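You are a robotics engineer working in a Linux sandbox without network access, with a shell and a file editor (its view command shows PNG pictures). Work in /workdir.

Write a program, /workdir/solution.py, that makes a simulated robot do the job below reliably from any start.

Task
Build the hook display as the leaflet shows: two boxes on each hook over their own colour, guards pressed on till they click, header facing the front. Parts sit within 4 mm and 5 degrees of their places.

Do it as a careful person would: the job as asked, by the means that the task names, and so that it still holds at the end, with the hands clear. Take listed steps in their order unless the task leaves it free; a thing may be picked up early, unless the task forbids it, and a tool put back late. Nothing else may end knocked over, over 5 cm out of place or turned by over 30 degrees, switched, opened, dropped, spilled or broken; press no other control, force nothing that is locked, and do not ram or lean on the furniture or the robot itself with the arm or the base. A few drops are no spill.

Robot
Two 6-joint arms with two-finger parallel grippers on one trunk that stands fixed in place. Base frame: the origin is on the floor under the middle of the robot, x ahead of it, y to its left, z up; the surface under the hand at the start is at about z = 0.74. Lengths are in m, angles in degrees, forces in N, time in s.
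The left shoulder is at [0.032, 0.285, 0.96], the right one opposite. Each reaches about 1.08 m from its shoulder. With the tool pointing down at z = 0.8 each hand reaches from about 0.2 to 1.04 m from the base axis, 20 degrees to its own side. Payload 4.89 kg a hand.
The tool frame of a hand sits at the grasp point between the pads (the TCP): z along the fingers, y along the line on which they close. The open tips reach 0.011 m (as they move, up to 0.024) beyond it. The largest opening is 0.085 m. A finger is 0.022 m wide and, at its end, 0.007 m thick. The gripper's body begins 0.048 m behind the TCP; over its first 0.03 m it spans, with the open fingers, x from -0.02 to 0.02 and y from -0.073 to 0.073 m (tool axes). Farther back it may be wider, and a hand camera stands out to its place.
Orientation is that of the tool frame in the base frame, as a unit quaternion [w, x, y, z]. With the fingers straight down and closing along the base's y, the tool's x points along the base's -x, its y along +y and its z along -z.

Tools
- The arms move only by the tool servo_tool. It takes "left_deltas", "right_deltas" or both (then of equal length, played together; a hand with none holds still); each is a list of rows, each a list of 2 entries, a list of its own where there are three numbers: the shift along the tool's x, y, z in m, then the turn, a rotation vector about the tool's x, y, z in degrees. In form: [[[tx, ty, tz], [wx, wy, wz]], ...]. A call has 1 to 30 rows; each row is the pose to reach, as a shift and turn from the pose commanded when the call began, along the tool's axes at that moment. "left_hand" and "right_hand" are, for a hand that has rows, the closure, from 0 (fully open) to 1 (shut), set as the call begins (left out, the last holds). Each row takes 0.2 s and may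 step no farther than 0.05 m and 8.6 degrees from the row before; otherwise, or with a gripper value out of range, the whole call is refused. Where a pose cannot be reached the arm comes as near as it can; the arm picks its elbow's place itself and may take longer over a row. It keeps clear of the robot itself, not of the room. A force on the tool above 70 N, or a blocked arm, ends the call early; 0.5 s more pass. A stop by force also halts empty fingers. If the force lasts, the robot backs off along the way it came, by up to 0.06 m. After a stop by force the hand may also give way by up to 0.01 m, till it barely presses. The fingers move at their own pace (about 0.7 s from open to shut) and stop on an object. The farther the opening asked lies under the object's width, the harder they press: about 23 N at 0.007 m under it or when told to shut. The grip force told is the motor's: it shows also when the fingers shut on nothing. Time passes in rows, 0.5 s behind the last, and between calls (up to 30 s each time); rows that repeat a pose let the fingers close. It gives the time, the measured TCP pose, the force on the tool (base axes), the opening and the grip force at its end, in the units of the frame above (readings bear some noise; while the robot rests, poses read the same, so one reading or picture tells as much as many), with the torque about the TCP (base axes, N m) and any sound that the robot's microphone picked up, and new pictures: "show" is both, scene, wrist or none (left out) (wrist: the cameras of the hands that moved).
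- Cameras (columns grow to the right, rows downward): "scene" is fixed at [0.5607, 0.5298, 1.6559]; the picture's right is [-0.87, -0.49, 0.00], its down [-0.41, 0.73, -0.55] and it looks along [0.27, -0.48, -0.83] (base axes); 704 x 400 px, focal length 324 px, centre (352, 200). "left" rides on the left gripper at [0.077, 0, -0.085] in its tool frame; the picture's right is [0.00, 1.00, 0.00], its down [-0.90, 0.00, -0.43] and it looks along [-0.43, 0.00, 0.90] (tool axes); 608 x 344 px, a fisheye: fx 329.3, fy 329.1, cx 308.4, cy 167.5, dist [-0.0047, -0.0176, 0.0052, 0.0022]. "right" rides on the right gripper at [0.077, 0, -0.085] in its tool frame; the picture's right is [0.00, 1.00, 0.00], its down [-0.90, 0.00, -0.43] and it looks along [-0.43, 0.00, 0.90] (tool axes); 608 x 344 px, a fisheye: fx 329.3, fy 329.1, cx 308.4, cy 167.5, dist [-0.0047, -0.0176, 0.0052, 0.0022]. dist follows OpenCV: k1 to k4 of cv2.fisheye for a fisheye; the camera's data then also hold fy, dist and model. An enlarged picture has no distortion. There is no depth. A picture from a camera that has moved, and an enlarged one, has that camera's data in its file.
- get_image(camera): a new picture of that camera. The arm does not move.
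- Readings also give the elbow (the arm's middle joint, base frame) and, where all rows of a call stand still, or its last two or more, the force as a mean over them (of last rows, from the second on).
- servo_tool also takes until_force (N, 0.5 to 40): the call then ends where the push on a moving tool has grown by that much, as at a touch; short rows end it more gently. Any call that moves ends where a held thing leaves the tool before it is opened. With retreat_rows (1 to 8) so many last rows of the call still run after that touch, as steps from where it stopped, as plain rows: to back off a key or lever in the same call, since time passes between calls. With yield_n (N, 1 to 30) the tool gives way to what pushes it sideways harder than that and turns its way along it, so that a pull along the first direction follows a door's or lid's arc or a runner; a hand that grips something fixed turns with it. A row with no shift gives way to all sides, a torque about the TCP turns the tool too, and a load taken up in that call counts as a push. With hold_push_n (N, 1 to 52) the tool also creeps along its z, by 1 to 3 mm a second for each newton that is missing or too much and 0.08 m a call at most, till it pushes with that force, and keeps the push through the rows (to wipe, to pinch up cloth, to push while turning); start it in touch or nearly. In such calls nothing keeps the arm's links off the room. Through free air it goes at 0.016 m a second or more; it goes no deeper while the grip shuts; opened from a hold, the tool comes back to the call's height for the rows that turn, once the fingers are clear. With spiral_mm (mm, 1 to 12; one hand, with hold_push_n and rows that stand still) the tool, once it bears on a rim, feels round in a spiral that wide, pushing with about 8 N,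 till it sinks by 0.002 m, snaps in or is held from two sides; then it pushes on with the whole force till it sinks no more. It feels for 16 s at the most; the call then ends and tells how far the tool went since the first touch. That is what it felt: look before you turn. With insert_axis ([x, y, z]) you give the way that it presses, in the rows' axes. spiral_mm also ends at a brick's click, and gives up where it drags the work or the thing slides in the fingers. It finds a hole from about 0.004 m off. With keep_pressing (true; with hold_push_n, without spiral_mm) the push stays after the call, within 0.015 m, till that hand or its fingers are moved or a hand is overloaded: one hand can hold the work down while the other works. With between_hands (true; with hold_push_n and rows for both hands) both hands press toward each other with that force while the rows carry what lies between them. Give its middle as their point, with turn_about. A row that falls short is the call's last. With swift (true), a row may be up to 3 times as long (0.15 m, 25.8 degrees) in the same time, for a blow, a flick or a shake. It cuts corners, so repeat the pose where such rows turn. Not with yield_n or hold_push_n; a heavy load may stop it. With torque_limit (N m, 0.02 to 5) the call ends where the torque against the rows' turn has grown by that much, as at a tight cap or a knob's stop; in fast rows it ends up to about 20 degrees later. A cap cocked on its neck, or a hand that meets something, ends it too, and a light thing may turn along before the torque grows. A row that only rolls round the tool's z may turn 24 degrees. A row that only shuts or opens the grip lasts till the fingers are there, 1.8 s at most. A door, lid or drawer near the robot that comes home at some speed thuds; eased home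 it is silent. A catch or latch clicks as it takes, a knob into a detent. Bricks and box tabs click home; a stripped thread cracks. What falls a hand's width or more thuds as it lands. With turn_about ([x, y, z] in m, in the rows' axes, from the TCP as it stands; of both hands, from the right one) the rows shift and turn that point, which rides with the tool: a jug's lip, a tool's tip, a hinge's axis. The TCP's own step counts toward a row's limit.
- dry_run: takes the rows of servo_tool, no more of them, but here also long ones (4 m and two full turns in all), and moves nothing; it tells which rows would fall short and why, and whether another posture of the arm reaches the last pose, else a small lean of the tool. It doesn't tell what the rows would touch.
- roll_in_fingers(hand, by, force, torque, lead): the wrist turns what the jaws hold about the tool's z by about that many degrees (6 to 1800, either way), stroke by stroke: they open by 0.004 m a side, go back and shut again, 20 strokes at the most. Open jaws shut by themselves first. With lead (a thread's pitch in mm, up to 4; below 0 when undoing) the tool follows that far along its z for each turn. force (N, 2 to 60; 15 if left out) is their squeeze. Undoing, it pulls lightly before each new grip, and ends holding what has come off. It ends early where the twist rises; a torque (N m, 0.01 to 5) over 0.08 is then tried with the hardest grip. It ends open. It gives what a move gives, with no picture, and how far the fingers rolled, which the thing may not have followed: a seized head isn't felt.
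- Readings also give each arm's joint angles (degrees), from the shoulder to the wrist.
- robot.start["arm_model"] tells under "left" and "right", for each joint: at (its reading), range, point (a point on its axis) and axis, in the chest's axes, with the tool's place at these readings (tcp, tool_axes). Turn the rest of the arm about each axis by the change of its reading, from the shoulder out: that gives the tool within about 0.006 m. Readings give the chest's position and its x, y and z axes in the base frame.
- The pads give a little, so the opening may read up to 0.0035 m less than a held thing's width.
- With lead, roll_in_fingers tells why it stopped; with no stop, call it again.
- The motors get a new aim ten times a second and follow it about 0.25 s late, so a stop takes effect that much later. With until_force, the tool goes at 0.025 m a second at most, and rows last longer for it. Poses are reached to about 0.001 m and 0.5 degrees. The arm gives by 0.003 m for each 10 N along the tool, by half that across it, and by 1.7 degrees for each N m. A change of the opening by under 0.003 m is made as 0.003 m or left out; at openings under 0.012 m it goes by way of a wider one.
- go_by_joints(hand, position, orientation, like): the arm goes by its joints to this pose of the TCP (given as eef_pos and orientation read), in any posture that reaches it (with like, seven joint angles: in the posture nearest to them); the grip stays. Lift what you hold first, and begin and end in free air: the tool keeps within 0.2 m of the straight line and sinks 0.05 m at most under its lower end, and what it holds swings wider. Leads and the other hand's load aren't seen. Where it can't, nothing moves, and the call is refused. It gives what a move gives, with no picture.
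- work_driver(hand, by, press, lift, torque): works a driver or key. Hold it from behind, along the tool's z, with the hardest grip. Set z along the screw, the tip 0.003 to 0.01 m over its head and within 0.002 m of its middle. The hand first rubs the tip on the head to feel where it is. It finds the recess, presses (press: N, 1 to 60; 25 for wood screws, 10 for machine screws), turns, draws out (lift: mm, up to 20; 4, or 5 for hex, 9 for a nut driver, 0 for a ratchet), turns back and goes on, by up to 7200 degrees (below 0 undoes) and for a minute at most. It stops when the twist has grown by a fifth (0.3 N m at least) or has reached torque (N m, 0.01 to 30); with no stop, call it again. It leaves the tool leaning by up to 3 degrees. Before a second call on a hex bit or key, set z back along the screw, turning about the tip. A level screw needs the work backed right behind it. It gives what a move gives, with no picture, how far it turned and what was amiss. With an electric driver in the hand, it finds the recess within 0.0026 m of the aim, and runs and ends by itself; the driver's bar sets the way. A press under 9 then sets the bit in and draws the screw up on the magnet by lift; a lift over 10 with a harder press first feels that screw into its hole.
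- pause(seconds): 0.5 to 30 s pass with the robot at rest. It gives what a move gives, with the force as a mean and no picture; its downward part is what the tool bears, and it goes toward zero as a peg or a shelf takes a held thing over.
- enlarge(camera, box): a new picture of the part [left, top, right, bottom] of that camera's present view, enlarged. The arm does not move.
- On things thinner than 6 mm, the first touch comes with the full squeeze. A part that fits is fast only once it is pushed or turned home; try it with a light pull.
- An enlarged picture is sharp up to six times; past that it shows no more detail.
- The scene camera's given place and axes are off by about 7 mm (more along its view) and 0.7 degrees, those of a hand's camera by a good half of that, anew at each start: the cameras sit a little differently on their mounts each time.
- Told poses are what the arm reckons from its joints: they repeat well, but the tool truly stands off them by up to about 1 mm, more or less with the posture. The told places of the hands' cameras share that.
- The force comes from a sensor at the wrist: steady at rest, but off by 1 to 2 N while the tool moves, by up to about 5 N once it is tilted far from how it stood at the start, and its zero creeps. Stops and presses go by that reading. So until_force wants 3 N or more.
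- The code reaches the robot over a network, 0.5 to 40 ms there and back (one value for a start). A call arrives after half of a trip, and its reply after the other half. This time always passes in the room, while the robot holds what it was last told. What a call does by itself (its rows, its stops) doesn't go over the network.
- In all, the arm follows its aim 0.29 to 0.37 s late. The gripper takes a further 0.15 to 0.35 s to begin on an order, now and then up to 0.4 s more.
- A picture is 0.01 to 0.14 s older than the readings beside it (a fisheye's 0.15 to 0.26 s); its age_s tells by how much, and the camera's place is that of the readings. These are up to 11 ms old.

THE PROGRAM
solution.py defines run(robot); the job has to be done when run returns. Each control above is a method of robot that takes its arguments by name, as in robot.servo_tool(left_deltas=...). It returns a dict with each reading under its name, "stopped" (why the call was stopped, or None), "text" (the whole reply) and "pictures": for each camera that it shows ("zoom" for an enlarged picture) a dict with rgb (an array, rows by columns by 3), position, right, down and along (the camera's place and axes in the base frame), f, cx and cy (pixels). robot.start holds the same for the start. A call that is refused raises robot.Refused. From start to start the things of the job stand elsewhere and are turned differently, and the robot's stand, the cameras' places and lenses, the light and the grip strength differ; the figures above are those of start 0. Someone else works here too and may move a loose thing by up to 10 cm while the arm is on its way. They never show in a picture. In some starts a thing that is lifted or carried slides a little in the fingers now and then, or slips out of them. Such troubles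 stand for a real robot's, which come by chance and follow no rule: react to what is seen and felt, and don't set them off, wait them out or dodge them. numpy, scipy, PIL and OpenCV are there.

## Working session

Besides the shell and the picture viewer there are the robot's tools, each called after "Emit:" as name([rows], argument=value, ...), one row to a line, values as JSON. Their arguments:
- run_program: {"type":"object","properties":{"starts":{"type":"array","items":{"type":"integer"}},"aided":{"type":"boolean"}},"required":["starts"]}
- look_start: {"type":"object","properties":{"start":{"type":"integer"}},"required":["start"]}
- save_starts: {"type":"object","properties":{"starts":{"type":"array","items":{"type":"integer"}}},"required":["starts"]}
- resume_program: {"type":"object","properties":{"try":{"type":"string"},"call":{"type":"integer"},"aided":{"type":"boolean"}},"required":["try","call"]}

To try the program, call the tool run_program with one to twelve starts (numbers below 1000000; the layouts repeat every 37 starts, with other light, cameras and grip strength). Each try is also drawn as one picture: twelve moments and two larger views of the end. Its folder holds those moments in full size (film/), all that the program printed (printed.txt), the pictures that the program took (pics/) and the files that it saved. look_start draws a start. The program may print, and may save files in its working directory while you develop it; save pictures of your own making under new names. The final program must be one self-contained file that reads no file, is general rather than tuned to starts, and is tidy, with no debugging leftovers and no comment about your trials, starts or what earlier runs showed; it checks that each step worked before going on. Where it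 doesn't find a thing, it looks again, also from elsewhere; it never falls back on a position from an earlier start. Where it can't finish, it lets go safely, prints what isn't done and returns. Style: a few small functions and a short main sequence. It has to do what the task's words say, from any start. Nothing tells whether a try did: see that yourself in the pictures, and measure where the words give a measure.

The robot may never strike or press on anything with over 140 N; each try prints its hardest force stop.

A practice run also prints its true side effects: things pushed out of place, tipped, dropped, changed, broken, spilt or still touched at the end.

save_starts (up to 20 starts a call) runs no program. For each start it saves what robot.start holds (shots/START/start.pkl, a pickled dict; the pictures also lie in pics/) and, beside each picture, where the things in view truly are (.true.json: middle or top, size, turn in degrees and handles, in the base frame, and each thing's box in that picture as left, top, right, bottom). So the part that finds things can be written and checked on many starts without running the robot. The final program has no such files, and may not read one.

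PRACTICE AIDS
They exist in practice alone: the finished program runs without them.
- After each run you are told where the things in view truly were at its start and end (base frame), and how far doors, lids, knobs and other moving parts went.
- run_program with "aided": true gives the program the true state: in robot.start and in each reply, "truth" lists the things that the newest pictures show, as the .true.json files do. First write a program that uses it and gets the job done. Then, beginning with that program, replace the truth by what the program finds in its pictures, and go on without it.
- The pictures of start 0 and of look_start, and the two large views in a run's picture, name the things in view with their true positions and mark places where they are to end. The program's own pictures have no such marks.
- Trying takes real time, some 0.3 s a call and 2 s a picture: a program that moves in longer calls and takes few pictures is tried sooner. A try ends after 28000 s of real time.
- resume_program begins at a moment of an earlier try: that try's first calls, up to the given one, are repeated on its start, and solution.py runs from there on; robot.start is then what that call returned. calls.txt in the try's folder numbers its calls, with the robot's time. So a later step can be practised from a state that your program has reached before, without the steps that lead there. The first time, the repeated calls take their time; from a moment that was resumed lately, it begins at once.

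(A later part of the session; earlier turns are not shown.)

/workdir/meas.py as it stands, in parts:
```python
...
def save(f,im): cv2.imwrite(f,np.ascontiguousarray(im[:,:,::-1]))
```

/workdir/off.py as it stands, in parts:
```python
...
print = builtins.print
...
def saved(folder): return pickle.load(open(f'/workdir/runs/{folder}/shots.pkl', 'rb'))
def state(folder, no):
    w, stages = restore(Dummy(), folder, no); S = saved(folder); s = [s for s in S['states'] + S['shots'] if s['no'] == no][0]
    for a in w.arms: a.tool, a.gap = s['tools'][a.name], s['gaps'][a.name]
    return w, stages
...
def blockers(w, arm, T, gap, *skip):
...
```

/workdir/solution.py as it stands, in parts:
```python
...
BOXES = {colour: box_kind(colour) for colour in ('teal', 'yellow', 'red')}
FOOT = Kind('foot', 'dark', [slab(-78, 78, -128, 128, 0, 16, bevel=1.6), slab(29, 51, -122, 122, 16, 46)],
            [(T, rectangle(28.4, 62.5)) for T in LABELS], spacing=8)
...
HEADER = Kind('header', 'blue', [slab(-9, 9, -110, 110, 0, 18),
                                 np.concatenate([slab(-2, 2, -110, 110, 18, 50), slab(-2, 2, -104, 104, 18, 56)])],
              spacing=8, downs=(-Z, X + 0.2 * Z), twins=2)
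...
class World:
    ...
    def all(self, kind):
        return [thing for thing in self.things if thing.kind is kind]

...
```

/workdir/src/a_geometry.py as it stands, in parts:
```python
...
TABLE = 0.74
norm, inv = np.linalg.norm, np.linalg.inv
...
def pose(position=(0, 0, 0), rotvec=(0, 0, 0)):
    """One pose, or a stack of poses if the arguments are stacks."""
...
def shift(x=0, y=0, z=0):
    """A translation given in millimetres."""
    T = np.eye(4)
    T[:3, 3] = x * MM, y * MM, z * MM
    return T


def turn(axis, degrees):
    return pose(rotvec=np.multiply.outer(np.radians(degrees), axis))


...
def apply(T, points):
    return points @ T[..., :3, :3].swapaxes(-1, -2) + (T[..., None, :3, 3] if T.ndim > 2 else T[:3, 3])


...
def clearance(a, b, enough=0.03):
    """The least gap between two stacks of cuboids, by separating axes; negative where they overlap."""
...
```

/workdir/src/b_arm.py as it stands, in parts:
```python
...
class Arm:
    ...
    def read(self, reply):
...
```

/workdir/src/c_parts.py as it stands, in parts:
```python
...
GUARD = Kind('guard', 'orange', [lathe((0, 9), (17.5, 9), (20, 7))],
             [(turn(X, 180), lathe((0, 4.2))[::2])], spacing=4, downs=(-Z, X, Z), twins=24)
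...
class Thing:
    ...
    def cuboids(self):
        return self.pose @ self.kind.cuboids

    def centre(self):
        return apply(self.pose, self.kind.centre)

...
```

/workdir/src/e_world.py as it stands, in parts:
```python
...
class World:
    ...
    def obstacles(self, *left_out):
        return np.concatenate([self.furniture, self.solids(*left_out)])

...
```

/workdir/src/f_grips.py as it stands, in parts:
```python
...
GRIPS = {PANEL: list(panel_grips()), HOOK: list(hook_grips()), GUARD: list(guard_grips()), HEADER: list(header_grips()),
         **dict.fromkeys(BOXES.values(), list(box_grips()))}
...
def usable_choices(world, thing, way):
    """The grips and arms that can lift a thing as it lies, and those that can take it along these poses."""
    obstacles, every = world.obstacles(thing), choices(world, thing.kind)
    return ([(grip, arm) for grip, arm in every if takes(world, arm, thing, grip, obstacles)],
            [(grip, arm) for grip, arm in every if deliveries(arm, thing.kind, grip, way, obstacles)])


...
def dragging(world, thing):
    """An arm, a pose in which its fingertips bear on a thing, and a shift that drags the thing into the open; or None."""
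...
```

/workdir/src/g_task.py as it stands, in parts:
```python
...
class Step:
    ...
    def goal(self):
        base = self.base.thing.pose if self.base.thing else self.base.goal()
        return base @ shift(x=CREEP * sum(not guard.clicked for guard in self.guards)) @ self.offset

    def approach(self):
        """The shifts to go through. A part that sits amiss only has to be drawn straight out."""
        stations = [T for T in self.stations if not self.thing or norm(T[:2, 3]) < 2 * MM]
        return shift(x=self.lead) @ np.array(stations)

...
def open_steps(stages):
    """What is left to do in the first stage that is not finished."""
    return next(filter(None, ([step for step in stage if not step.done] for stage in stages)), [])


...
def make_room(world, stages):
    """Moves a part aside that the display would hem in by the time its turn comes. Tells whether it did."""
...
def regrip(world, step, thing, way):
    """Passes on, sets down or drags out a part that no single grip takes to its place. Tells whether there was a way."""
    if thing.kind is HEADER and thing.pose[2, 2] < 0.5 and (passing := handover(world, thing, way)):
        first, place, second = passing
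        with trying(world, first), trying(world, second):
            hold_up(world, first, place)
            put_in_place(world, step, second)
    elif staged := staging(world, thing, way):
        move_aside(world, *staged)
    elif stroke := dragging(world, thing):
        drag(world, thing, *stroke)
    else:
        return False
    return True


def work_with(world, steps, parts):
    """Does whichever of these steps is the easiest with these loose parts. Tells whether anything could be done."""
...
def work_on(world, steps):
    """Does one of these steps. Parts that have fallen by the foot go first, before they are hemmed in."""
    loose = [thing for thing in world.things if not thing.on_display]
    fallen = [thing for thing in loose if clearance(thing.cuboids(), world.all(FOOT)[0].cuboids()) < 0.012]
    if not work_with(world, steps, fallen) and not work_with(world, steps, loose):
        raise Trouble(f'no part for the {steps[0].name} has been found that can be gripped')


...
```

```bash
cd /workdir/runs/041_start67890 && head -5 calls.txt | cut -c1-250; grep -n "hold_push" calls.txt | cut -c1-250; awk 'NR>=270 && NR<=400' calls.txt | cut -c1-130
```

```text
1 2.7 s servo_tool
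2 4.8 s servo_tool
3 8.1 s servo_tool
4 8.1 s enlarge
5 12.3 s servo_tool
270 557.8 s servo_tool
271 557.8 s enlarge
272 561.7 s servo_tool
273 564.6 s servo_tool
274 564.6 s enlarge
275 567.8 s servo_tool
276 567.8 s enlarge
277 573.0 s servo_tool
278 573.0 s enlarge
279 575.8 s servo_tool
280 579.2 s servo_tool
281 579.2 s enlarge
282 584.2 s servo_tool
283 584.2 s enlarge
284 589.1 s servo_tool
285 594.1 s servo_tool
286 594.1 s enlarge
287 597.9 s servo_tool
288 597.9 s enlarge
289 608.3 s servo_tool
290 609.2 s servo_tool
291 611.3 s servo_tool
292 613.4 s servo_tool
293 620.1 s servo_tool
294 621.8 s servo_tool
295 628.8 s servo_tool
296 632.3 s servo_tool
297 639.1 s servo_tool
298 639.1 s enlarge
299 645.9 s servo_tool
300 647.4 s servo_tool
301 647.4 s enlarge
302 651.3 s servo_tool
303 651.3 s enlarge
304 654.3 s servo_tool
305 658.4 s servo_tool
306 658.4 s enlarge
307 665.2 s servo_tool
308 666.7 s servo_tool
309 666.7 s enlarge
310 670.4 s servo_tool
311 670.4 s enlarge
312 673.2 s servo_tool
313 677.3 s servo_tool
314 677.3 s enlarge
315 679.1 s servo_tool
316 679.1 s enlarge
317 684.1 s servo_tool
318 688.6 s servo_tool
319 688.6 s enlarge
320 691.2 s servo_tool
321 691.3 s enlarge
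322 695.9 s servo_tool
323 698.6 s servo_tool
324 698.6 s enlarge
325 701.8 s servo_tool
326 701.8 s enlarge
327 706.7 s servo_tool
328 706.7 s enlarge
329 710.7 s servo_tool
330 713.6 s servo_tool
331 713.6 s enlarge
332 716.8 s servo_tool
333 716.8 s enlarge
334 721.9 s servo_tool
335 722.0 s enlarge
336 726.0 s servo_tool
337 731.5 s servo_tool
338 731.5 s enlarge
339 735.9 s servo_tool
340 735.9 s enlarge
341 739.4 s servo_tool
342 743.4 s servo_tool
343 743.4 s enlarge
344 747.5 s servo_tool
345 747.5 s enlarge
346 758.3 s servo_tool
347 761.8 s servo_tool
348 761.8 s enlarge
349 768.6 s servo_tool
350 770.1 s servo_tool
351 770.1 s enlarge
352 774.0 s servo_tool
353 774.0 s enlarge
354 777.0 s servo_tool
355 781.1 s servo_tool
356 781.1 s enlarge
357 787.9 s servo_tool
358 789.4 s servo_tool
359 789.4 s enlarge
360 793.2 s servo_tool
361 793.2 s enlarge
362 797.3 s servo_tool
363 800.0 s servo_tool
364 800.0 s enlarge
365 804.4 s servo_tool
366 804.4 s enlarge
367 807.9 s servo_tool
368 811.9 s servo_tool
369 811.9 s enlarge
370 816.0 s servo_tool
371 816.0 s enlarge
372 826.2 s servo_tool
373 829.0 s servo_tool
374 829.0 s enlarge
375 832.1 s servo_tool
376 832.1 s enlarge
377 837.1 s servo_tool
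378 837.1 s enlarge
379 841.0 s servo_tool
380 844.0 s servo_tool
381 844.0 s enlarge
382 847.1 s servo_tool
383 847.1 s enlarge
384 852.3 s servo_tool
385 852.3 s enlarge
386 856.5 s servo_tool
387 862.0 s servo_tool
388 862.0 s enlarge
389 866.4 s servo_tool
390 866.4 s enlarge
391 870.0 s servo_tool
392 873.9 s servo_tool
393 873.9 s enlarge
394 878.1 s servo_tool
395 878.1 s enlarge
396 888.4 s servo_tool
397 891.9 s servo_tool
398 891.9 s enlarge
399 898.8 s servo_tool
400 900.3 s servo_tool
```

```bash
cd /workdir && sed -n 128,346p solution.py
```

```text
WIDEST = 0.085
CAMERA_PLACE = np.array([0.077, 0, -0.085])
POINT_DOWN = np.diag([-1.0, 1.0, -1.0, 1.0])
RISES = (0, 0.03, 0.07, 0.12, 0.18, 0.25, 0.33)
MIRROR = np.diag([1.0, -1.0, 1.0, 1.0])
HAND_BODY = np.array([block(-17, 17, -21, 21, -75, -51), block(-22, 22, -44, 44, -105, -72),
                      block(-39, 39, -39, 39, -165, -100), block(-60, -35, -19, 19, -132, -86),
                      shift(84, 0, -103) @ turn(Y, -25.5) @ block(-19, 19, -20, 20, -19, 19),
                      block(38, 75, -8, 8, -136, -108), block(-46, 46, -46, 46, -305, -165)])


def fingertip(gap):
    """How far the fingers reach beyond the TCP at this opening."""
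    return np.interp(gap / MM, [0, 26, 50, 60, 66, 85], [24, 23.8, 20.9, 18.8, 17.2, 11]) * MM


@functools.lru_cache(64)
def hand_cuboids(gap):
    half, tip = gap / MM / 2, fingertip(gap) / MM
    root, knuckle = np.array([0, half + 7, tip - 44]) * MM, np.array([0, half + 30, tip - 50]) * MM
    finger = np.array([block(-11, 11, half, half + 7.5, tip - 38, tip - 2), block(-8, 8, half, half + 7.5, tip - 4, tip),
                       block(-9, 9, half + 7, half + 13.5, tip - 45, tip - 6),
                       bar(root, knuckle, X, 0.015, 0.007), bar(root, np.array([0, 0.013, -0.082]), X, 0.02, 0.006),
                       bar(knuckle, np.array([0, 0.058 + 0.1 * gap, -0.067 - 0.3 * gap]), X, 0.017, 0.008, 0.007)])
    return np.concatenate([finger, MIRROR @ finger, HAND_BODY])


def camera_pose(picture):
    """The pose whose axes are a picture's right, down and along."""
    T = np.eye(4)
    T[:3] = np.array([picture[key] for key in ('right', 'down', 'along', 'position')]).T
    return T


class Arm:
    """One arm: its kinematics, its shape, its camera and its moves."""

    def __init__(self, robot, name):
        self.robot, self.name, self.other = robot, name, None
        self.side = 1 if name == 'left' else -1
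        self.base = np.array([0.06, 0.42 * self.side, 0.96])
        self.home = pose([0.5, 0.4 * self.side, 1.1]) @ POINT_DOWN
        self.grip = self.held = self.grasp = self.held_gap = self.taken_from = None
        self.read(robot.start)
        self.aim = self.tool
        self.lens = robot.start['pictures'][name]
        self.mount = pose(CAMERA_PLACE, rotvec_of(inv(self.tool) @ camera_pose(self.lens)))
        self.mount_error, self.white_balance = np.zeros(6), None

    def joints(self, T, reserve=0):
        """Azimuth, shoulder, elbow, hand pitch, hand yaw and roll for a tool pose.

        None if it is out of reach, or leaves a joint less than reserve degrees from its limit.
        """
        wrist = T[:3, 3] - HAND_LENGTH * T[:3, 2] - self.base
        radius = np.hypot(wrist[0], wrist[1])
        if radius < 0.23 + 0.005 * reserve:
            return None
        azimuth = np.arctan2(wrist[1], wrist[0]) + self.side * np.arcsin(WRIST_ASIDE / radius)
        c, s = np.cos(azimuth), np.sin(azimuth)
        x, _, z = (np.array([[c, s, 0], [-s, c, 0], [0, 0, 1]]) @ T[:3, :3]).T
        pitch, yaw = np.arctan2(-z[0], -z[2]), np.arccos(np.clip(-self.side * z[1], -1, 1))
        out = c * wrist[0] + s * wrist[1] - WRIST_LINK * np.cos(pitch)
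        up = wrist[2] + WRIST_LINK * np.sin(pitch)
        bend = (out ** 2 + up ** 2 - UPPER_ARM ** 2 - FOREARM ** 2) / (2 * UPPER_ARM * FOREARM)
        elbow = np.arccos(np.clip(bend, -1, 1))
        shoulder = np.arctan2(out, up) - np.arctan2(FOREARM * np.sin(elbow), UPPER_ARM + FOREARM * bend)
        link = np.array([np.cos(pitch), 0, -np.sin(pitch)])
        roll = np.arctan2(self.side * link @ np.cross(x, z), -link @ x)
        angles = np.degrees([elbow, shoulder + elbow - pitch, yaw, roll, pitch])
        if np.any(angles - reserve < [12, -24, 13, -174, -114]) or np.any(angles + reserve > [152, 254, 164, 174, 114]):
            return None
        return np.array([azimuth, shoulder, elbow, pitch, yaw, roll])

    def skeleton(self, q):
        """The arm's sideways axis and its joints' places, from the elbow to the wrist."""
        azimuth, shoulder, elbow, pitch = q[:4]
        out = np.array([np.cos(azimuth), np.sin(azimuth), 0])
        inward = self.side * np.array([out[1], -out[0], 0])
        a = self.base + UPPER_ARM * (np.sin(shoulder) * out + np.cos(shoulder) * Z)
        b = a + FOREARM * (np.sin(shoulder + elbow) * out + np.cos(shoulder + elbow) * Z)
        c = b + WRIST_ASIDE * inward
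        return inward, a, b, c, c + WRIST_LINK * (np.cos(pitch) * out - np.sin(pitch) * Z)

    def tool_at(self, q):
        azimuth, _, _, pitch, yaw, roll = np.degrees(q)
        T = turn(Z, azimuth) @ turn(Y, pitch) @ turn(X, self.side * (yaw - 90)) @ POINT_DOWN @ turn(Z, -self.side * roll)
        T[:3, 3] = self.skeleton(q)[-1] + HAND_LENGTH * T[:3, 2]
        return T

    def links(self, q):
        """Upper arm, forearm and the two wrist housings as cuboids."""
        inward, a, b, c, d = self.skeleton(q)
        return np.array([bar(self.base + 0.138 * inward, a + 0.138 * inward, inward, 0.07, 0.06, 0.06),
                         bar(a, b, inward, 0.062, 0.05, 0.048),
                         bar(b, c, unit(d - c), 0.048, 0.048), bar(c, d, inward, 0.048, 0.048, 0.05)])

    def shape(self, T, gap):
        """The arm and its hand at a tool pose, as cuboids."""
        hand, q = T @ hand_cuboids(round(gap, 3)), self.joints(T)
        return hand if q is None else np.concatenate([hand, self.links(q)])

    def body(self):
        return self.shape(self.tool, self.gap)

    def read(self, reply):
        rotation = Rotation.from_quat(np.roll(reply[self.name + '_orientation'], -1))
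        self.tool = pose(reply[self.name + '_eef_pos'], rotation.as_rotvec())
        self.force = np.array(reply[self.name + '_ft_force'], float)
        self.gap = float(reply[self.name + '_finger_gap'])
        self.heard = reply['text'].partition('heard:')[2]
        if self.held:
            self.held.pose = self.tool @ self.grasp

    def servo(self, poses, gap=None, **options):
        """Goes through up to 30 poses; returns why it was stopped, or None."""
        steps = inv(self.aim) @ np.array(poses)
        options[self.name + '_deltas'] = np.stack([steps[:, :3, 3], np.degrees(rotvec_of(steps))], 1).tolist()
        if gap is not None:
            options[self.name + '_hand'] = float(np.clip(1 - gap / WIDEST, 0, 1))
        force_before = self.force
        reply = self.robot.servo_tool(**options)
        self.read(reply)
        self.other.read(reply)
        distance, angle = apart(poses[-1], self.tool)
        stopped = reply['stopped'] or ('fell short' if distance > 0.02 or angle > 5 else None)
        touching = norm(self.force - force_before) > 3 or norm(self.force) > 7
        self.aim = self.tool if stopped else poses[-1] if touching else between(poses[-1], self.tool, 0.5)
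        if self.held and (self.gap < self.held_gap - 2 * MM or 'left the tool' in str(stopped)):
            thing, self.held = self.held, None
            thing.doubtful = True
            raise Trouble(f'the {thing.kind.name} slipped out of the fingers')
        return stopped

    def follow(self, waypoints, step=0.04, settle=1, **options):
        """Goes along straight lines through the waypoints, at most one step a row, and settles."""
        rows, last = [], self.aim
        for T in waypoints:
            distance, angle = apart(last, T)
            count = int(np.ceil(max(distance / step, angle / 7.5) - 1e-6))
            rows += list(between(last, T, np.arange(1, count + 1) / count)) if count else []
            last = T
        rows += [last] * settle
        for first in range(0, len(rows), 30):
            stopped = self.servo(rows[first:first + 30], **options)
            if stopped:
                return stopped
        return None

    def go(self, waypoints, step=0.04):
        """Follows waypoints through free air and comes to rest."""
        if stopped := self.follow(waypoints, step, settle=2):
            raise Trouble(f'the {self.name} arm was stopped: {stopped}')

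    def set_gap(self, gap):
        self.servo([self.aim], gap)

    def room(self, T, gap, obstacles, load=None, reserve=4):
        """The clearance that the arm, its hand and its load have at a tool pose; negative where it cannot be."""
        q = self.joints(T, reserve)
        if q is None:
            return -np.inf
        hand, links = T @ hand_cuboids(round(gap, 3)), self.links(q)
        carried = hand[:-1] if load is None else np.concatenate([hand[:-1], T @ load])
        return min(clearance(carried, obstacles), clearance(np.concatenate([hand[-1:], links]), obstacles) - 0.008,
                   2 * clearance(carried, links[:2]))

    def room_along(self, waypoints, gap, obstacles, load=None):
        """The least clearance on the straight lines through the waypoints."""
        least = self.room(waypoints[0], gap, obstacles, load)
        for A, B in zip(waypoints, waypoints[1:]):
            if least < 0:
                break
            count = int(norm(A[:3, 3] - B[:3, 3]) / 0.018) + 1
            for T in between(A, B, np.arange(1, count + 1) / count):
                least = min(least, self.room(T, gap, obstacles, load))
        return least

    def swing(self, A, B, straight):
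        """Poses from A to B that turn the hand by its joints, with the TCP on a straight line if asked."""
        qa, qb = self.joints(A), self.joints(B)
        if qa is None or qb is None:
            return None
        count = int(max(apart(A, B)[0] / 0.03, norm(np.degrees(qb - qa)[[0, 3, 4, 5]]) / 6.5)) + 1
        share = np.arange(1, count + 1) / count
        poses = np.array([self.tool_at(qa + s * (qb - qa)) for s in share])
        if straight:
            poses[:, :3, 3] = between(A, B, share)[:, :3, 3]
        return list(poses)

    def route(self, start, goal, gap, obstacles, load=None, margin=0.016):
        """The lowest free way from start to goal as a list of poses, or None. It may rise and draw in at both ends."""
        ends = [(T[:3, 3], self.room(T, gap, obstacles, load, 0)) for T in (start, goal)]
        if ends[0][1] < -0.01 or ends[1][1] < -0.003:
            return None

        def free(T):
            wanted = min(margin, *(room + 0.2 * norm(T[:3, 3] - p) for p, room in ends)) - 0.002
            return self.room(T, gap, obstacles, load, 0) >= max(wanted, -0.01)

        def passable(poses):
            return (poses and all(map(free, poses[::4])) and all(map(free, poses))
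                    and np.abs(np.diff([self.joints(T) for T in poses], axis=0)).max(initial=0) < 0.45)

        @functools.cache
        def escapes(end, up):
            T = (start, goal)[end]
            share = np.linspace(0, 1, 2 + int(up / 0.025))[:, None]
            inward = unit((self.base - T[:3, 3]) * [1, 1, 0])
            ways = (list(pose(share * up * Z + share ** 2 * back * inward) @ T) for back in (0, 0.02, 0.04, 0.08, 0.14, 0.2))
            return list(itertools.islice(filter(passable, ways), 2))

        for rises in sorted(itertools.product(RISES, repeat=2), key=sum):
            for out, home, straight in itertools.product(escapes(0, rises[0]), escapes(1, rises[1]), (True, False)):
                if passable(across := self.swing(out[-1], home[-1], straight)):
                    return out + across + home[::-1]
        return self.route(start, goal, gap, obstacles, load, margin / 2) if margin > 0.005 else None
```

```bash
cd /workdir/runs/041_start67890 && ls pics | grep zoom.png | awk -F_ '$1>=235 && $1<=325' | tr '\n' ' '; python3 - <<'E'
import glob
from PIL import Image, ImageDraw
fs=[f for f in sorted(glob.glob('pics/*_zoom.png')) if 245<=int(f.split('/')[-1].split('_')[0])<=322]
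fs=fs[:30]
W=300
sheet=Image.new('RGB',(W*6,W*5))
for i,f in enumerate(fs):
    im=Image.open(f).convert('RGB'); im.thumbnail((W,W))
    ImageDraw.Draw(im).text((4,4),f.split('/')[-1],fill=(255,0,255))
    sheet.paste(im,((i%6)*W,(i//6)*W))
sheet.save('/workdir/v/fail67890.png')
E
```

```text
237_zoom.png 238_zoom.png 243_zoom.png 244_zoom.png 248_zoom.png 262_zoom.png 265_zoom.png 267_zoom.png 271_zoom.png 274_zoom.png 276_zoom.png 279_zoom.png 281_zoom.png 285_zoom.png 287_zoom.png 290_zoom.png 293_zoom.png 296_zoom.png 298_zoom.png 308_zoom.png 310_zoom.png 312_zoom.png 315_zoom.png 317_zoom.png 320_zoom.png 323_zoom.png 325_zoom.png 
```

View /workdir/v/fail67890.png

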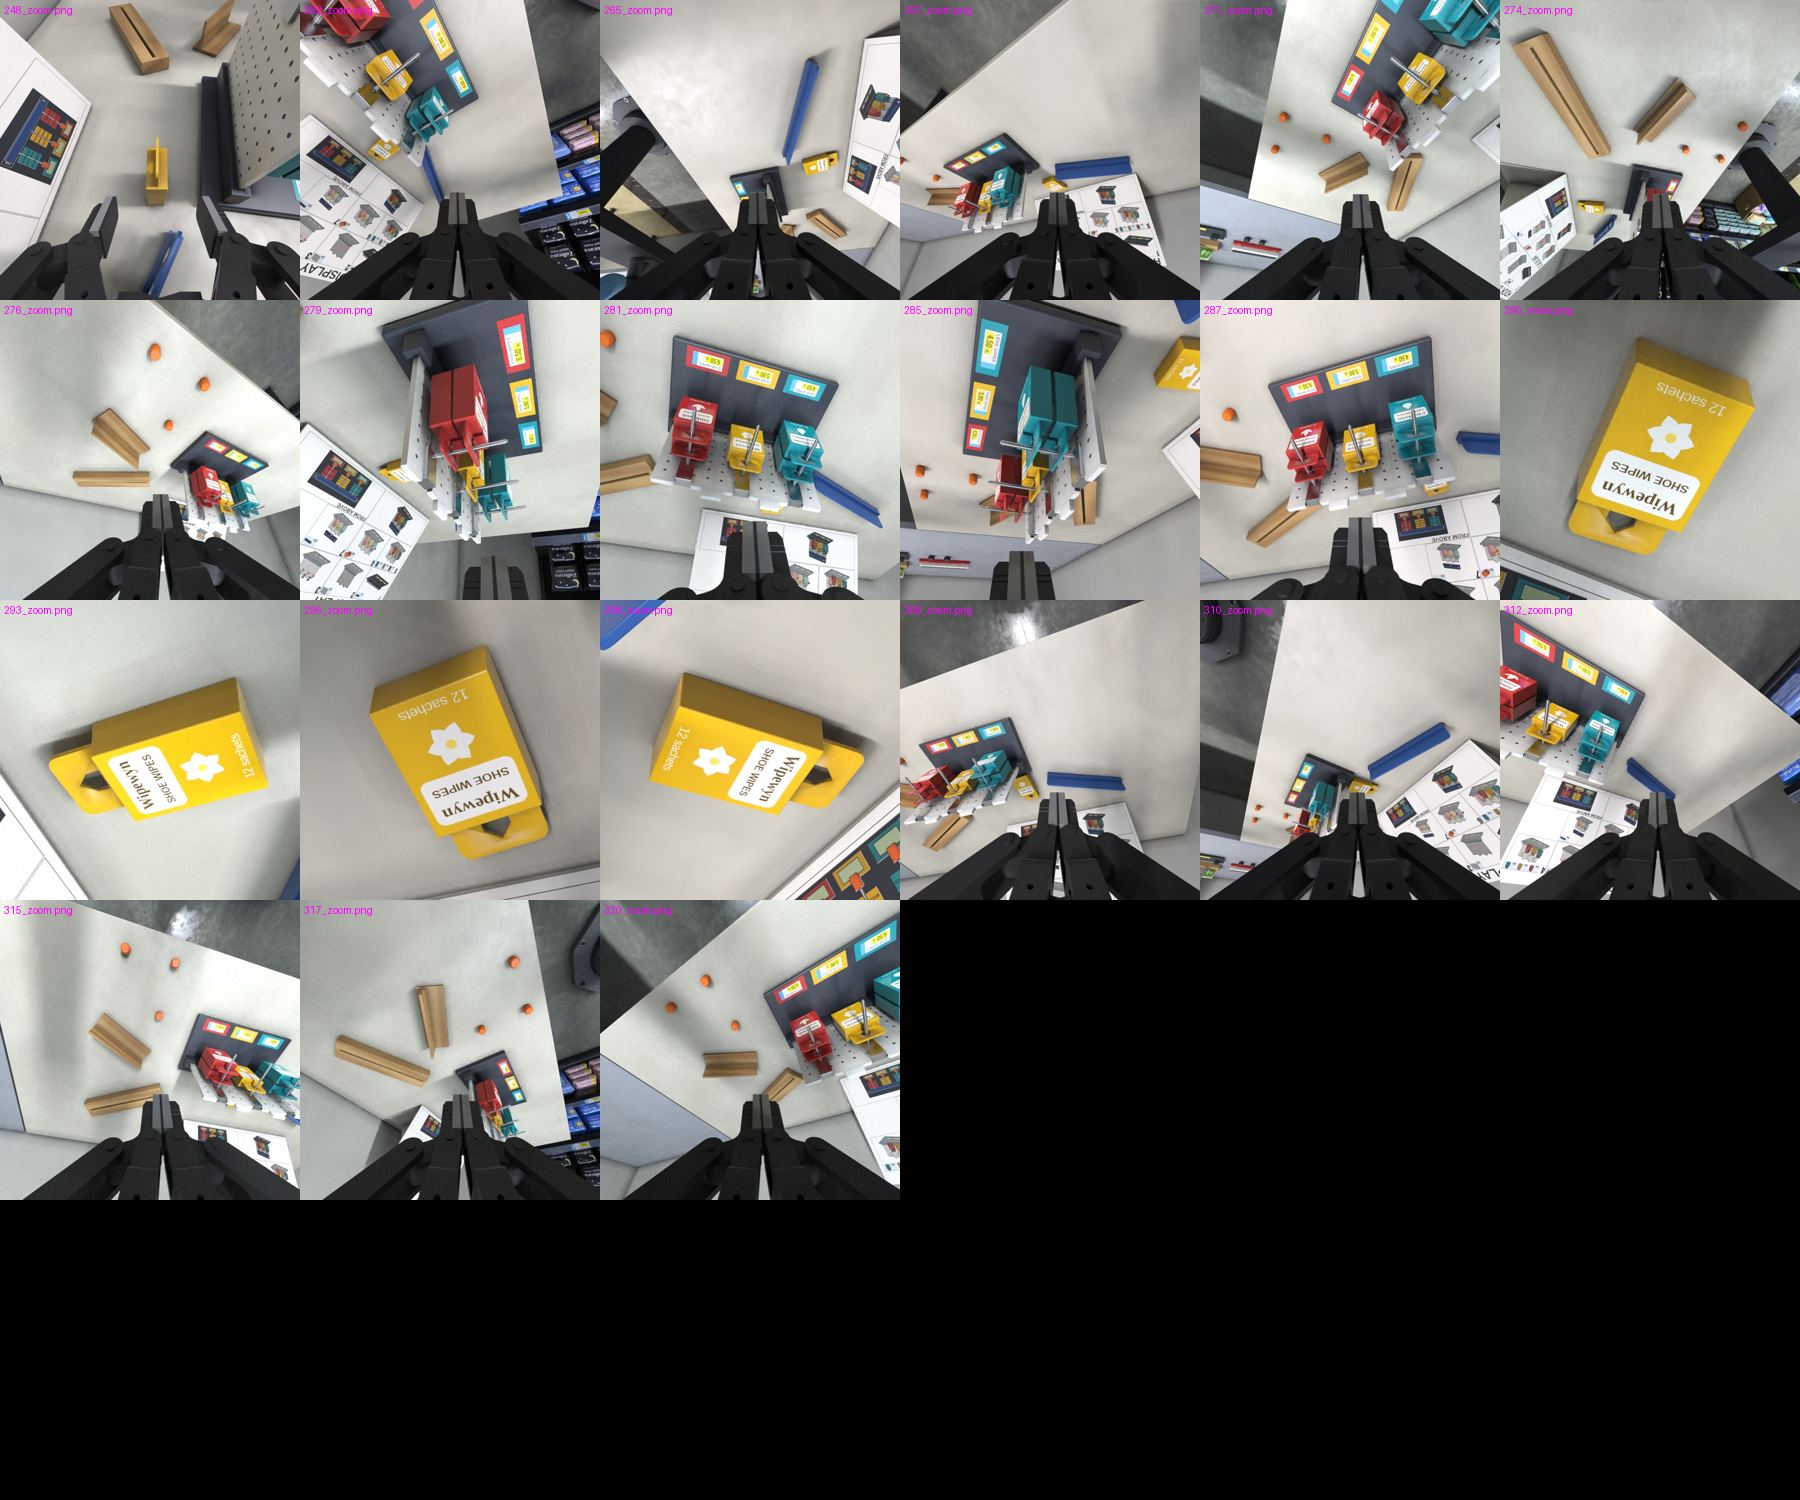

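```bash
cd /workdir && ls -d runs/*start32 runs/*start69 2>/dev/null; ls runs/*/shots.pkl | wc -l; nproc; sed -n 349,480p solution.py; sed -n 797,880p solution.py
```

```text
runs/036_start32
66
2
def slab(*limits, bevel=0):
    """The corners of a cuboid given in millimetres, with its edges bevelled if asked."""
    insets = bevel * np.kron(1 - np.eye(3), [1, -1]) if bevel else np.zeros((1, 6))
    return corners([block(*(limits + inset)) for inset in insets])


def lathe(*rings):
    """A round solid about z from (height, radius) rings in millimetres."""
    angles = np.radians(np.arange(10, 360, 20))
    return np.array([(r * np.cos(a), r * np.sin(a), z) for z, r in rings for a in angles]) * MM


def rectangle(width, height):
    return np.array([(-width, -height, 0), (width, -height, 0), (width, height, 0), (-width, height, 0)]) * MM / 2


class Kind:
    """The shape of a part: convex solids for collisions, and points along its edges for finding it in pictures.

    marks are printed or cut outlines, each a pose whose z is the face's normal and a polygon in that pose.
    downs are the directions that can point down when it lies on the table; twins is its symmetry about z.
    least is the share of its edges that pictures must show for it to count as seen.
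    """

    def __init__(self, name, colour, solids, marks=(), spacing=6, downs=(-Z,), twins=1, least=0.45):
        self.name, self.colour, self.spacing, self.least = name, colour, spacing * MM, least
        self.twins = turn(Z, np.arange(twins) * 360 / twins)
        self.cuboids = np.array([block(*np.stack([s.min(0), s.max(0)], 1).ravel() / MM) for s in solids])
        self.hull = ConvexHull(np.concatenate(solids))
        self.centre = (self.hull.min_bound + self.hull.max_bound) / 2
        self.postures = [self.standing(down) for down in downs]
        edges = [edge + (part,) for part, solid in enumerate(solids) for edge in self.edges_of(solid)]
        for T, polygon in marks:
            outline = apply(T, polygon)
            edges += [(a, b, T[:3, 2], T[:3, 2], True, -1) for a, b in zip(outline, np.roll(outline, 1, 0))]
        samples = [(a + (b - a) * (k + 0.5) / count, unit(b - a), (m, n), sharp, part) for a, b, m, n, sharp, part in edges
                   for count in [max(1, int(norm(b - a) / self.spacing))] for k in range(count)]
        samples = [s for s in samples if not self.covered(s[0], s[2], s[4])]
        order = np.random.default_rng(0).permutation(len(samples))
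        self.points, self.tangents, self.normals, self.sharp, self.part = (np.array(c)[order] for c in zip(*samples))

    @staticmethod
    def edges_of(solid):
        hull = ConvexHull(solid)
        for i, (face, neighbours) in enumerate(zip(hull.simplices, hull.neighbors)):
            for k, j in enumerate(neighbours):
                m, n = hull.equations[[i, j], :3]
                if i < j and m @ n < 0.999:
                    yield (*solid[np.delete(face, k)], m, n, m @ n < 0.6)

    def covered(self, point, normals, part):
        """Whether another solid of this part joins on at an edge point."""
        probes = point + 0.3 * MM * np.array([normals[0] - normals[1] / 2, normals[1] - normals[0] / 2])
        inside = np.abs(apply(inv(self.cuboids), probes)).max(-1).min(-1) < 1
        return part >= 0 and np.delete(inside, part).any()

    def showing(self, eye, samples):
        """Which edge samples are outlines or creases for an eye, or a stack of eyes, in the part's frame."""
        normals = self.normals[samples]
        first, second = (eye @ n.T > (n * self.points[samples]).sum(-1) for n in (normals[:, 0], normals[:, 1]))
        return (first != second) | (first & second & self.sharp[samples])

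    def standing(self, down):
        """The pose in which the part lies on the plane z = 0 with about this direction pointing down."""
        face = self.hull.equations[np.argmax(self.hull.equations[:, :3] @ down)]
        axis = np.cross(face[:3], -Z)
        T = pose(rotvec=unit(axis if norm(axis) > 1e-6 else Y) * np.arccos(np.clip(-face[2], -1, 1)))
        T[:3, 3] = -apply(T, self.centre) * [1, 1, 0] - face[3] * Z
        return T


def on_faces(half_thickness, y, z):
    """Poses for marks on a part's front and back face; their x is the part's y or -y, their y is up."""
    return [turn(Z, a) @ shift(half_thickness, y, z) @ turn(Z, 90) @ turn(X, 90) for a in (0, 180)]


def box_kind(colour):
    hole = np.array([(-7, 0, 0), (7, 0, 0), (7, 7, 0), (0, 13.5, 0), (-7, 7, 0)]) * MM
    tab = np.concatenate([slab(-1.25, 1.25, -22, 22, 70, 90), slab(-1.25, 1.25, -18, 18, 70, 94)])
    return Kind(colour + ' box', colour, [slab(-11, 11, -25, 25, 0, 70), tab],
                [(T, rectangle(42.5, 25.5)) for T in on_faces(11, 0, 51.2)] + [(T, hole) for T in on_faces(1.25, 0, 75)],
                downs=(-Z, X, Y), twins=2)


HOOK_PLACES = (76, 0, -76)
LABELS = [shift(-58.2, y, 16.7) for y in HOOK_PLACES]
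PEG_HOLES = np.array([on_faces(3, 18.43 * (column - 5.5), 145.4 - 18 * row) for column in range(12) for row in range(7)])
ROD_TIP = np.array([-84.5, 0, -31]) * MM
BOXES = {colour: box_kind(colour) for colour in ('teal', 'yellow', 'red')}
FOOT = Kind('foot', 'dark', [slab(-78, 78, -128, 128, 0, 16, bevel=1.6), slab(29, 51, -122, 122, 16, 46)],
            [(T, rectangle(28.4, 62.5)) for T in LABELS], spacing=8)
PANEL = Kind('panel', 'any', [slab(-3, 3, -114, 114, 0, 157)]
             + [slab(-3, 3, s * a, s * b, 157, 165) for s in (1, -1) for a, b in ((10.7, 65.3), (86.7, 114))]
             + [slab(-3, 3, s * 25, s * 51, 165, 179) for s in (1, -1)],
             [(T, rectangle(3.6, 3.6)) for faces in PEG_HOLES for T in faces], downs=(X,), twins=2)
HOOK = Kind('hook', 'any',
            [slab(-6.5, -3.5, -10, 10, -39, -3), slab(-6.5, 6.5, -10, 10, -3, 0), slab(3.5, 6.5, -10, 10, -22, -3),
             apply(shift(z=-31) @ turn(Y, -90), lathe((6.5, 2.5), (82, 2.5), (84.5, 1)))],
            spacing=4, downs=(-Z - 0.1 * X, Y - 0.1 * X, -Y - 0.1 * X, X - 0.6 * Z, X, Z - 0.3 * X), least=0.55)
GUARD = Kind('guard', 'orange', [lathe((0, 9), (17.5, 9), (20, 7))],
             [(turn(X, 180), lathe((0, 4.2))[::2])], spacing=4, downs=(-Z, X, Z), twins=24)
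HEADER = Kind('header', 'blue', [slab(-9, 9, -110, 110, 0, 18),
                                 np.concatenate([slab(-2, 2, -110, 110, 18, 50), slab(-2, 2, -104, 104, 18, 56)])],
              spacing=8, downs=(-Z, X + 0.2 * Z), twins=2)
HOLDER = Kind('panel holder', 'wood', [slab(-30, 30, -125, 125, 0, 26)], spacing=8, twins=2, least=0.5)
REST = Kind('hook rest', 'wood', [slab(-29, 29, -75, 75, 0, 8), slab(8, 14, -75, 75, 8, 56)])
LEAFLET = Kind('leaflet', 'any', [slab(0, 3, -210, 210, 0, 297)], spacing=12)


class Thing:
    """A part and where it is believed to be."""

    def __init__(self, kind, place):
        self.kind, self.pose = kind, place
        self.on_display = self.doubtful = False

    def cuboids(self):
        return self.pose @ self.kind.cuboids

    def centre(self):
        return apply(self.pose, self.kind.centre)

    def outline(self):
        """A few points spread over the part's edges."""
        return apply(self.pose, self.kind.points[self.kind.part >= 0][:40])


# ---------------------------------------------------------------- seeing

#            hue (degrees), saturation, brightness
COLOURS = {'red': ((-18, 11), (0.38, 1), (0.1, 1)), 'orange': ((15, 30), (0.58, 1), (0.2, 1)),
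           'wood': ((26, 40), (0.3, 0.62), (0.15, 1)), 'yellow': ((38, 56), (0.5, 1), (0.15, 1)),
UNSEEN = np.array([block(500, 1500, -1500, 1500, 600, 945), block(1050, 1500, -400, 600, 600, 1060)])
TABLE_AND_WALL = [block(-200, 500, -600, 600, -60, -8), block(500, 700, -1400, 1200, -60, 900)]
SIDE_BENCH_AND_SHELVES = [block(-1200, 500, -1400, -590, -700, 15), block(-1200, 0, -1400, -760, 0, 330),
                          block(-900, 500, 850, 1200, -700, 900)]
ROOM = np.array(TABLE_AND_WALL + SIDE_BENCH_AND_SHELVES)
LEAFLET_STAND = block(-8, 25, -230, 230, -10, 320)
VIEWPOINTS = np.array(list(itertools.product(range(-180, 180, 15), (10, 22, 34, 46, 58, 70), (0, 180))))


def viewpoint(distance, azimuth, tilt, roll):
    """The pose of a camera that looks down at the origin, tilted toward an azimuth, past the tips of its fingers."""
    sight = turn(Z, azimuth) @ turn(Y, -tilt) @ POINT_DOWN @ turn(Z, roll)
    return sight @ pose(-distance * Z) @ turn(Y, -10) @ turn(Z, 90)


class World:
    """The two arms, and the things on the table as far as they are known."""

    def __init__(self, robot):
        self.robot = robot
        self.arms = [Arm(robot, name) for name in ('left', 'right')]
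        self.arms[0].other, self.arms[1].other = self.arms[::-1]
        self.things, self.lost = [], []
        self.failures, self.dice = collections.Counter(), np.random.default_rng(0)
        self.far_directions = itertools.cycle([((10, 22), (58, 31), (-25, 35)), ((-60, 30), (100, 30), (25, 46))])
        self.close_directions = itertools.cycle([((10, 22), (70, 46)), ((-40, 34), (110, 34)), ((30, 58), (160, 22))])
        self.furniture = UNSEEN
        self.table = pose([0.85, -0.1, TABLE])

    def all(self, kind):
        return [thing for thing in self.things if thing.kind is kind]

    def solids(self, *left_out):
        return np.concatenate([NOTHING] + [thing.cuboids() for thing in self.things if thing not in left_out])

    def obstacles(self, *left_out):
        return np.concatenate([self.furniture, self.solids(*left_out)])

    def ground(self, points):
        """The height of the table below each of the points, or of the foot's or a stand's plate where that covers it."""
        plates = np.array([thing.cuboids()[0] for thing in self.things if thing.kind in (FOOT, HOLDER, REST)])
        over = np.abs(apply(inv(plates), points)[..., :2]).max(-1) < 1
        return TABLE + (over * 2 * plates[:, 2, 2, None]).max(0)

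    def in_the_way(self, arm):
        """The other arm, with a margin round it."""
        return widened(arm.other.body(), ARM_MARGIN)

    def route(self, arm, goal):
        load = arm.grasp @ arm.held.kind.cuboids if arm.held else None
        obstacles = np.concatenate([self.obstacles(arm.held), self.in_the_way(arm)])
        return arm.route(arm.aim, goal, arm.gap, obstacles, load)

    def set_gap(self, arm, gap):
        """Opens or shuts empty fingers, provided that they have room for it where they are."""
        rooms = (arm.room(arm.aim, g, self.obstacles(), reserve=0) for g in np.linspace(gap, arm.gap, 3, endpoint=False))
        if abs(arm.gap - gap) > 2 * MM and min(rooms) > 4 * MM:
            arm.set_gap(gap)

    def move(self, arm, goal, onward=()):
        """Takes an arm to a pose, after parking the other arm if that blocks the way there or onward."""
        if arm.joints(arm.aim) is None:
            self.edge_out(arm)
        clear = arm.room_along([goal, *onward], WIDEST, self.in_the_way(arm)) > -0.002
        way = clear and self.route(arm, goal)
        if not way and not arm.other.held:
            self.park(arm.other)
            way = self.route(arm, goal)
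        if not way:
            raise Trouble(f'the {arm.name} arm has no free way')
        arm.go(way)

    def edge_out(self, arm):
        """Feels a little way out of a place where the arm is hemmed in or stretched to its limit."""
        back = shift(z=20) @ arm.aim @ shift(z=-25)
        arm.follow([between(arm.aim, arm.home, 0.1) if arm.joints(back, 4) is None else back], step=0.005, until_force=8)

    def park(self, arm):
        """Takes an empty hand home."""
        for _ in range(4):
            if way := self.route(arm, arm.home):
                return arm.go(way)
            self.edge_out(arm)
        raise Trouble(f'the {arm.name} arm has no free way back')
```

```bash
cd /workdir && cat > t7.py <<'E'
exec(open('/workdir/off.py').read())
f='036_start32'; S=saved(f)
for s in S['states']:
    print(s['no'],s['tag'],sum(d for _,d,_ in s['steps']),end=' | ')
print()
no=[s['no'] for s in S['states'] if sum(d for _,d,_ in s['steps'])==9 and s['tag']=='work'][0]
w,st=state(f,no)
step=open_steps(st)[0]; print(step.name)
for t in w.things:
    if not t.on_display: print(t.kind.name,(t.centre()*1e3).astype(int),'yaw %.0f'%np.degrees(np.arctan2(t.pose[1,0],t.pose[0,0])))
print(w.furniture[-1])
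box=[t for t in w.things if t.kind is step.kind and not t.on_display][0]
way=[*(step.goal() @ step.approach()[:-1]), step.goal() @ shift(x=step.lead)]
for x,y in ((0.925,0.0),(0.95,0.01),(0.975,0.015),(0.99,0.015)):
  for yaw in (0,15,-15):
    P=box.kind.postures[1]
    if P[0,2]<0: P=turn(Z,180)@P
    box.pose=pose([x,y,TABLE])@turn(Z,yaw)@P
    t=time.time(); lifting,_=usable_choices(w,box,way); d=dragging(w,box) if not lifting else None
    print(x,y,yaw,'gap %.0f'%(clearance(box.cuboids(),w.obstacles(box)[5:])*1e3),'lift',len(lifting),'drag',d and (d[0].name,(d[2]*1e3).astype(int),(d[1][:3,2]*100).astype(int)),'%.1fs'%(time.time()-t))
box.pose=pose([0.925,0,TABLE])@P
for i,g in enumerate(GRIPS[box.kind]):
    for tw in box.kind.twins:
        T=box.pose@tw@g.taken
        if T[2,2]<-0.2 and g.width>0.04:
            b=[blockers(w,a,T,g.opening,box) for a in w.arms]
            if b[0]!='unreachable': print(i,(T[:3,2]*100).astype(int),(T[:3,0]*100).astype(int),b)
E
python3 t7.py
```

```text
Traceback (most recent call last):
  File "/workdir/t7.py", line 2, in <module>
    f='036_start32'; S=saved(f)
                       ~~~~~^^^
  File "<string>", line 12, in saved
FileNotFoundError: [Errno 2] No such file or directory: '/workdir/runs/036_start32/shots.pkl'
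```

```bash
cd /workdir && cat > t8.py <<'E'
exec(open('/workdir/off.py').read())
seen=set()
for f in sorted(glob.glob('/workdir/runs/*/shots.pkl'))[::-1]:
    f=f.split('/')[-2]; lay=int(f.split('start')[1])%37
    if lay in seen or f<'015': continue
    try: S=saved(f); no=S['states'][0]['no']; assert no<50; w,st=state(f,no)
    except Exception as e: continue
    seen.add(lay); foot=w.all(FOOT)[0].pose[:2,3]
    print(lay,f,len(S['states']),(foot*1e3).astype(int),'leaflet',(w.furniture[-1][:2,3]*1e3).astype(int),[tuple(((t.centre()[:2]-foot)*1e3).astype(int).tolist()) for t in w.things if t.kind in list(BOXES.values())+[HEADER] and t.centre()[0]-foot[0]>0.06])
    saved.cache_clear()
E
python3 t8.py; sed -n 1007,1014p solution.py; ls shots | tr '\n' ' '
```

```text
31 037_start31 25 [ 845 -100] leaflet [1120  115] [(77, 320)]
27 037_start27 15 [ 794 -150] leaflet [1164   -2] [(196, 127), (85, 227)]
23 033_start23 14 [ 844 -149] leaflet [1187    4] [(103, 374), (156, 62), (149, 206)]
20 033_start20 15 [844 -99] leaflet [1142   72] [(93, 297), (125, 117)]
19 030_start93 21 [795 -99] leaflet [1168    7] [(180, 66), (112, 283)]
18 030_start92 21 [ 794 -100] leaflet [1159   -4] [(166, 105)]
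9 030_start120 16 [844 -50] leaflet [1211   77] [(173, 172)]
4 030_start115 18 [894 -99] leaflet [1262   58] [(164, 207), (65, 219)]
1 030_start112 15 [ 844 -100] leaflet [1224   -9] [(198, 127), (100, 290)]
17 029_start91 16 [843   0] leaflet [1179   70] [(138, 307), (130, 160), (60, 282)]
16 029_start90 36 [844 -99] leaflet [1173   93] [(113, -103), (100, 383), (149, 174), (76, 314)]
15 029_start89 36 [794 -49] leaflet [1166  233] [(113, 162), (157, 287), (173, 97)]
14 029_start88 39 [843 -99] leaflet [1141  -48] [(93, 341), (82, 198)]
13 029_start87 51 [794 -99] leaflet [1164   46] [(196, 116), (138, 351), (125, 175), (60, 195)]
12 029_start86 46 [794 -50] leaflet [1144   90] [(184, -15), (150, 140)]
11 028_start85 8 [793   0] leaflet [1186  111] [(167, 297)]
10 028_start84 10 [844 -99] leaflet [1207  -51] [(159, 51), (71, 225), (71, 308)]
8 028_start82 4 [ 794 -150] leaflet [1135   19] [(79, 404), (79, 227)]
7 028_start81 8 [795 -49] leaflet [1168  144] [(154, 215), (69, 393)]
6 025_start80 90 [845   0] leaflet [1214  134] [(157, 206), (139, 406)]
5 025_start79 31 [794 -50] leaflet [1188   58] [(127, 260)]
3 025_start77 51 [794 -50] leaflet [1149  139] [(153, 148)]
2 025_start76 61 [ 793 -100] leaflet [1155   60] [(168, 213), (90, 351), (91, 205)]
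0 025_start74 80 [794 -50] leaflet [1084  134] [(149, 7), (70, 212)]
def find_furniture(world, views):
    """Notes what the arms have to keep clear of. If the leaflet does not show, that is the whole back of the table."""
    spots = spots_in(world.table, 160, 400, -300, 400, 8)
    found = find(LEAFLET, spots, views, world.solids(), postures=[turn(Y, 30)], yaws=(-6, 0, 6))
    stand = found[0].pose @ LEAFLET_STAND if found else world.table @ block(210, 500, -200, 450, 0, 290)
    world.furniture = np.concatenate([world.table @ ROOM, [stand]])


0 1 10 11 12 13 14 15 16 17 18 19 2 3 4 5 6 7 8 9 
```

```bash
cd /workdir && cat > t9.py <<'E'
# offline: a box falls flat near where it stood when its turn comes; can the planner still get it?
exec(open('/workdir/off.py').read())
import copy
part=int(sys.argv[1]); N=int(sys.argv[2]); only=[int(a) for a in sys.argv[3:]]
RUNS='037_start31 037_start27 033_start23 033_start20 030_start93 030_start92 030_start120 030_start115 030_start112 029_start91 029_start90 029_start89 029_start88 029_start87 029_start86 028_start85 028_start84 028_start82 028_start81 025_start80 025_start79 025_start77 025_start76 025_start74'.split()
out=[]
def move_aside(w,plan,place): out.append('aside:'+plan.thing.kind.name[:3]); plan.thing.pose=place
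def hold_up(w,plan,place): out.append('handover')
def drag(w,thing,arm,T,pull): out.append('drag%d'%(norm(pull)*1e3)); thing.pose=pose(pull)@thing.pose
class Chosen(Exception): pass
def put_in_place(w,step,plan): raise Chosen(step,plan)
def place(step,plan):
    plan.thing.pose=step.goal()@plan.twin; plan.thing.on_display=True; step.thing=plan.thing; step.done=True
def solve(w,step,thing):
    for _ in range(6):
        try:
            if not work_with(w,[step],[thing]): return False
        except Chosen: return True
    return False
res=[]
for f in RUNS[part::2]:
    if only and int(f.split('start')[1])%37 not in only: continue
    S=saved(f); w,st=state(f,S['states'][0]['no']); saved.cache_clear(); rng=np.random.default_rng(int(f.split('start')[1]))
    foot=w.all(FOOT)[0].pose[:2,3]
    for _ in range(30):
        steps=open_steps(st)
        if steps[0].kind is GUARD: break
        try:
            if not make_room(w,st): work_on(w,steps)
            continue
        except Chosen as c: step,plan=c.args
        except Trouble as t: print(f,'TROUBLE',t); break
        th=plan.thing
        if th.kind in BOXES.values() and th.centre()[0]-foot[0]>0.04:
            poses=[t.pose.copy() for t in w.things]; start=th.pose.copy(); n=0
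            for k in range(60):
                if n>=N: break
                side=rng.choice([0,180])
                P=th.kind.postures[1]
                if P[0,2]<0: P=turn(Z,180)@P
                yaw=np.degrees(np.arctan2(start[1,0],start[0,0]))+side
                T=pose([*start[:2,3],TABLE])@turn(Z,yaw)@shift(45+rng.normal()*12,rng.normal()*12)@turn(Z,rng.normal()*20)@P
                if clearance(shift(z=1)@T@th.kind.cuboids,w.obstacles(th))<0.001: continue
                n+=1; th.pose=T; out.clear(); t0=time.time(); ok=solve(w,step,th); res.append(ok)
                if not ok or any(o.startswith('drag') or 'hea' in o for o in out) or len(out)>1: print(int(f.split('start')[1])%37,step.name,((start[:2,3]-foot)*1e3).astype(int),'->',((apply(T,th.kind.centre)[:2]-foot)*1e3).astype(int),'yaw %.0f'%np.degrees(np.arctan2(T[1,2],T[0,2])),'OK' if ok else 'STUCK',out,'%.0fs'%(time.time()-t0),flush=True)
                for t,p in zip(w.things,poses): t.pose=p.copy()
        place(step,plan)
print('recovered',sum(res),'of',len(res))
E
(OMP_NUM_THREADS=1 timeout 560 python3 t9.py 0 4 > t9a.txt 2>&1 &) ; OMP_NUM_THREADS=1 timeout 560 python3 t9.py 1 4 > t9b.txt 2>&1; sleep 5; cat t9a.txt t9b.txt
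```

```text
31 rear teal box [ 43 411] -> [ 26 365] yaw -137 OK ['drag76'] 2s
31 rear teal box [ 43 411] -> [ 20 362] yaw -102 OK ['drag64', 'drag94'] 4s
23 front red box [149 206] -> [ 93 209] yaw -137 OK ['drag127'] 2s
23 front red box [149 206] -> [195 238] yaw 30 OK ['drag187', 'aside:red'] 3s
23 front red box [149 206] -> [186 219] yaw 55 OK ['drag235'] 2s
16 front yellow box [149 174] -> [117 156] yaw 178 OK ['drag176'] 2s
16 front yellow box [149 174] -> [123 161] yaw -152 OK ['drag178'] 2s
16 front yellow box [149 174] -> [180 178] yaw 11 OK ['drag219'] 2s
16 front yellow box [149 174] -> [188 190] yaw 16 OK ['drag222'] 2s
14 front yellow box [ 82 198] -> [ 70 238] yaw 111 OK ['drag97'] 2s
12 rear yellow box [150 140] -> [141  94] yaw -109 OK ['drag145', 'aside:yel'] 3s
10 front yellow box [ 71 225] -> [ 94 181] yaw -7 OK ['drag172'] 2s
10 front yellow box [ 71 225] -> [ 97 209] yaw -15 OK ['drag162'] 2s
2 rear yellow box [ 91 205] -> [120 175] yaw -81 OK ['drag101', 'aside:yel'] 4s
recovered 72 of 72
17 front yellow box [130 160] -> [161 135] yaw -46 OK ['drag224'] 2s
17 front yellow box [130 160] -> [161 118] yaw -32 OK ['drag235'] 2s
15 front yellow box [173  97] -> [226  84] yaw -6 STUCK [] 3s
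15 front yellow box [173  97] -> [132  78] yaw -148 STUCK ['drag51', 'drag60', 'drag59', 'drag60', 'drag59', 'drag60'] 13s
15 front yellow box [173  97] -> [138  89] yaw -145 STUCK ['drag63', 'drag59', 'drag60', 'drag60', 'drag60', 'drag60'] 13s
15 front yellow box [173  97] -> [225 115] yaw 26 STUCK [] 1s
13 front yellow box [125 175] -> [144 146] yaw -70 OK ['drag164'] 3s
recovered 68 of 72
```

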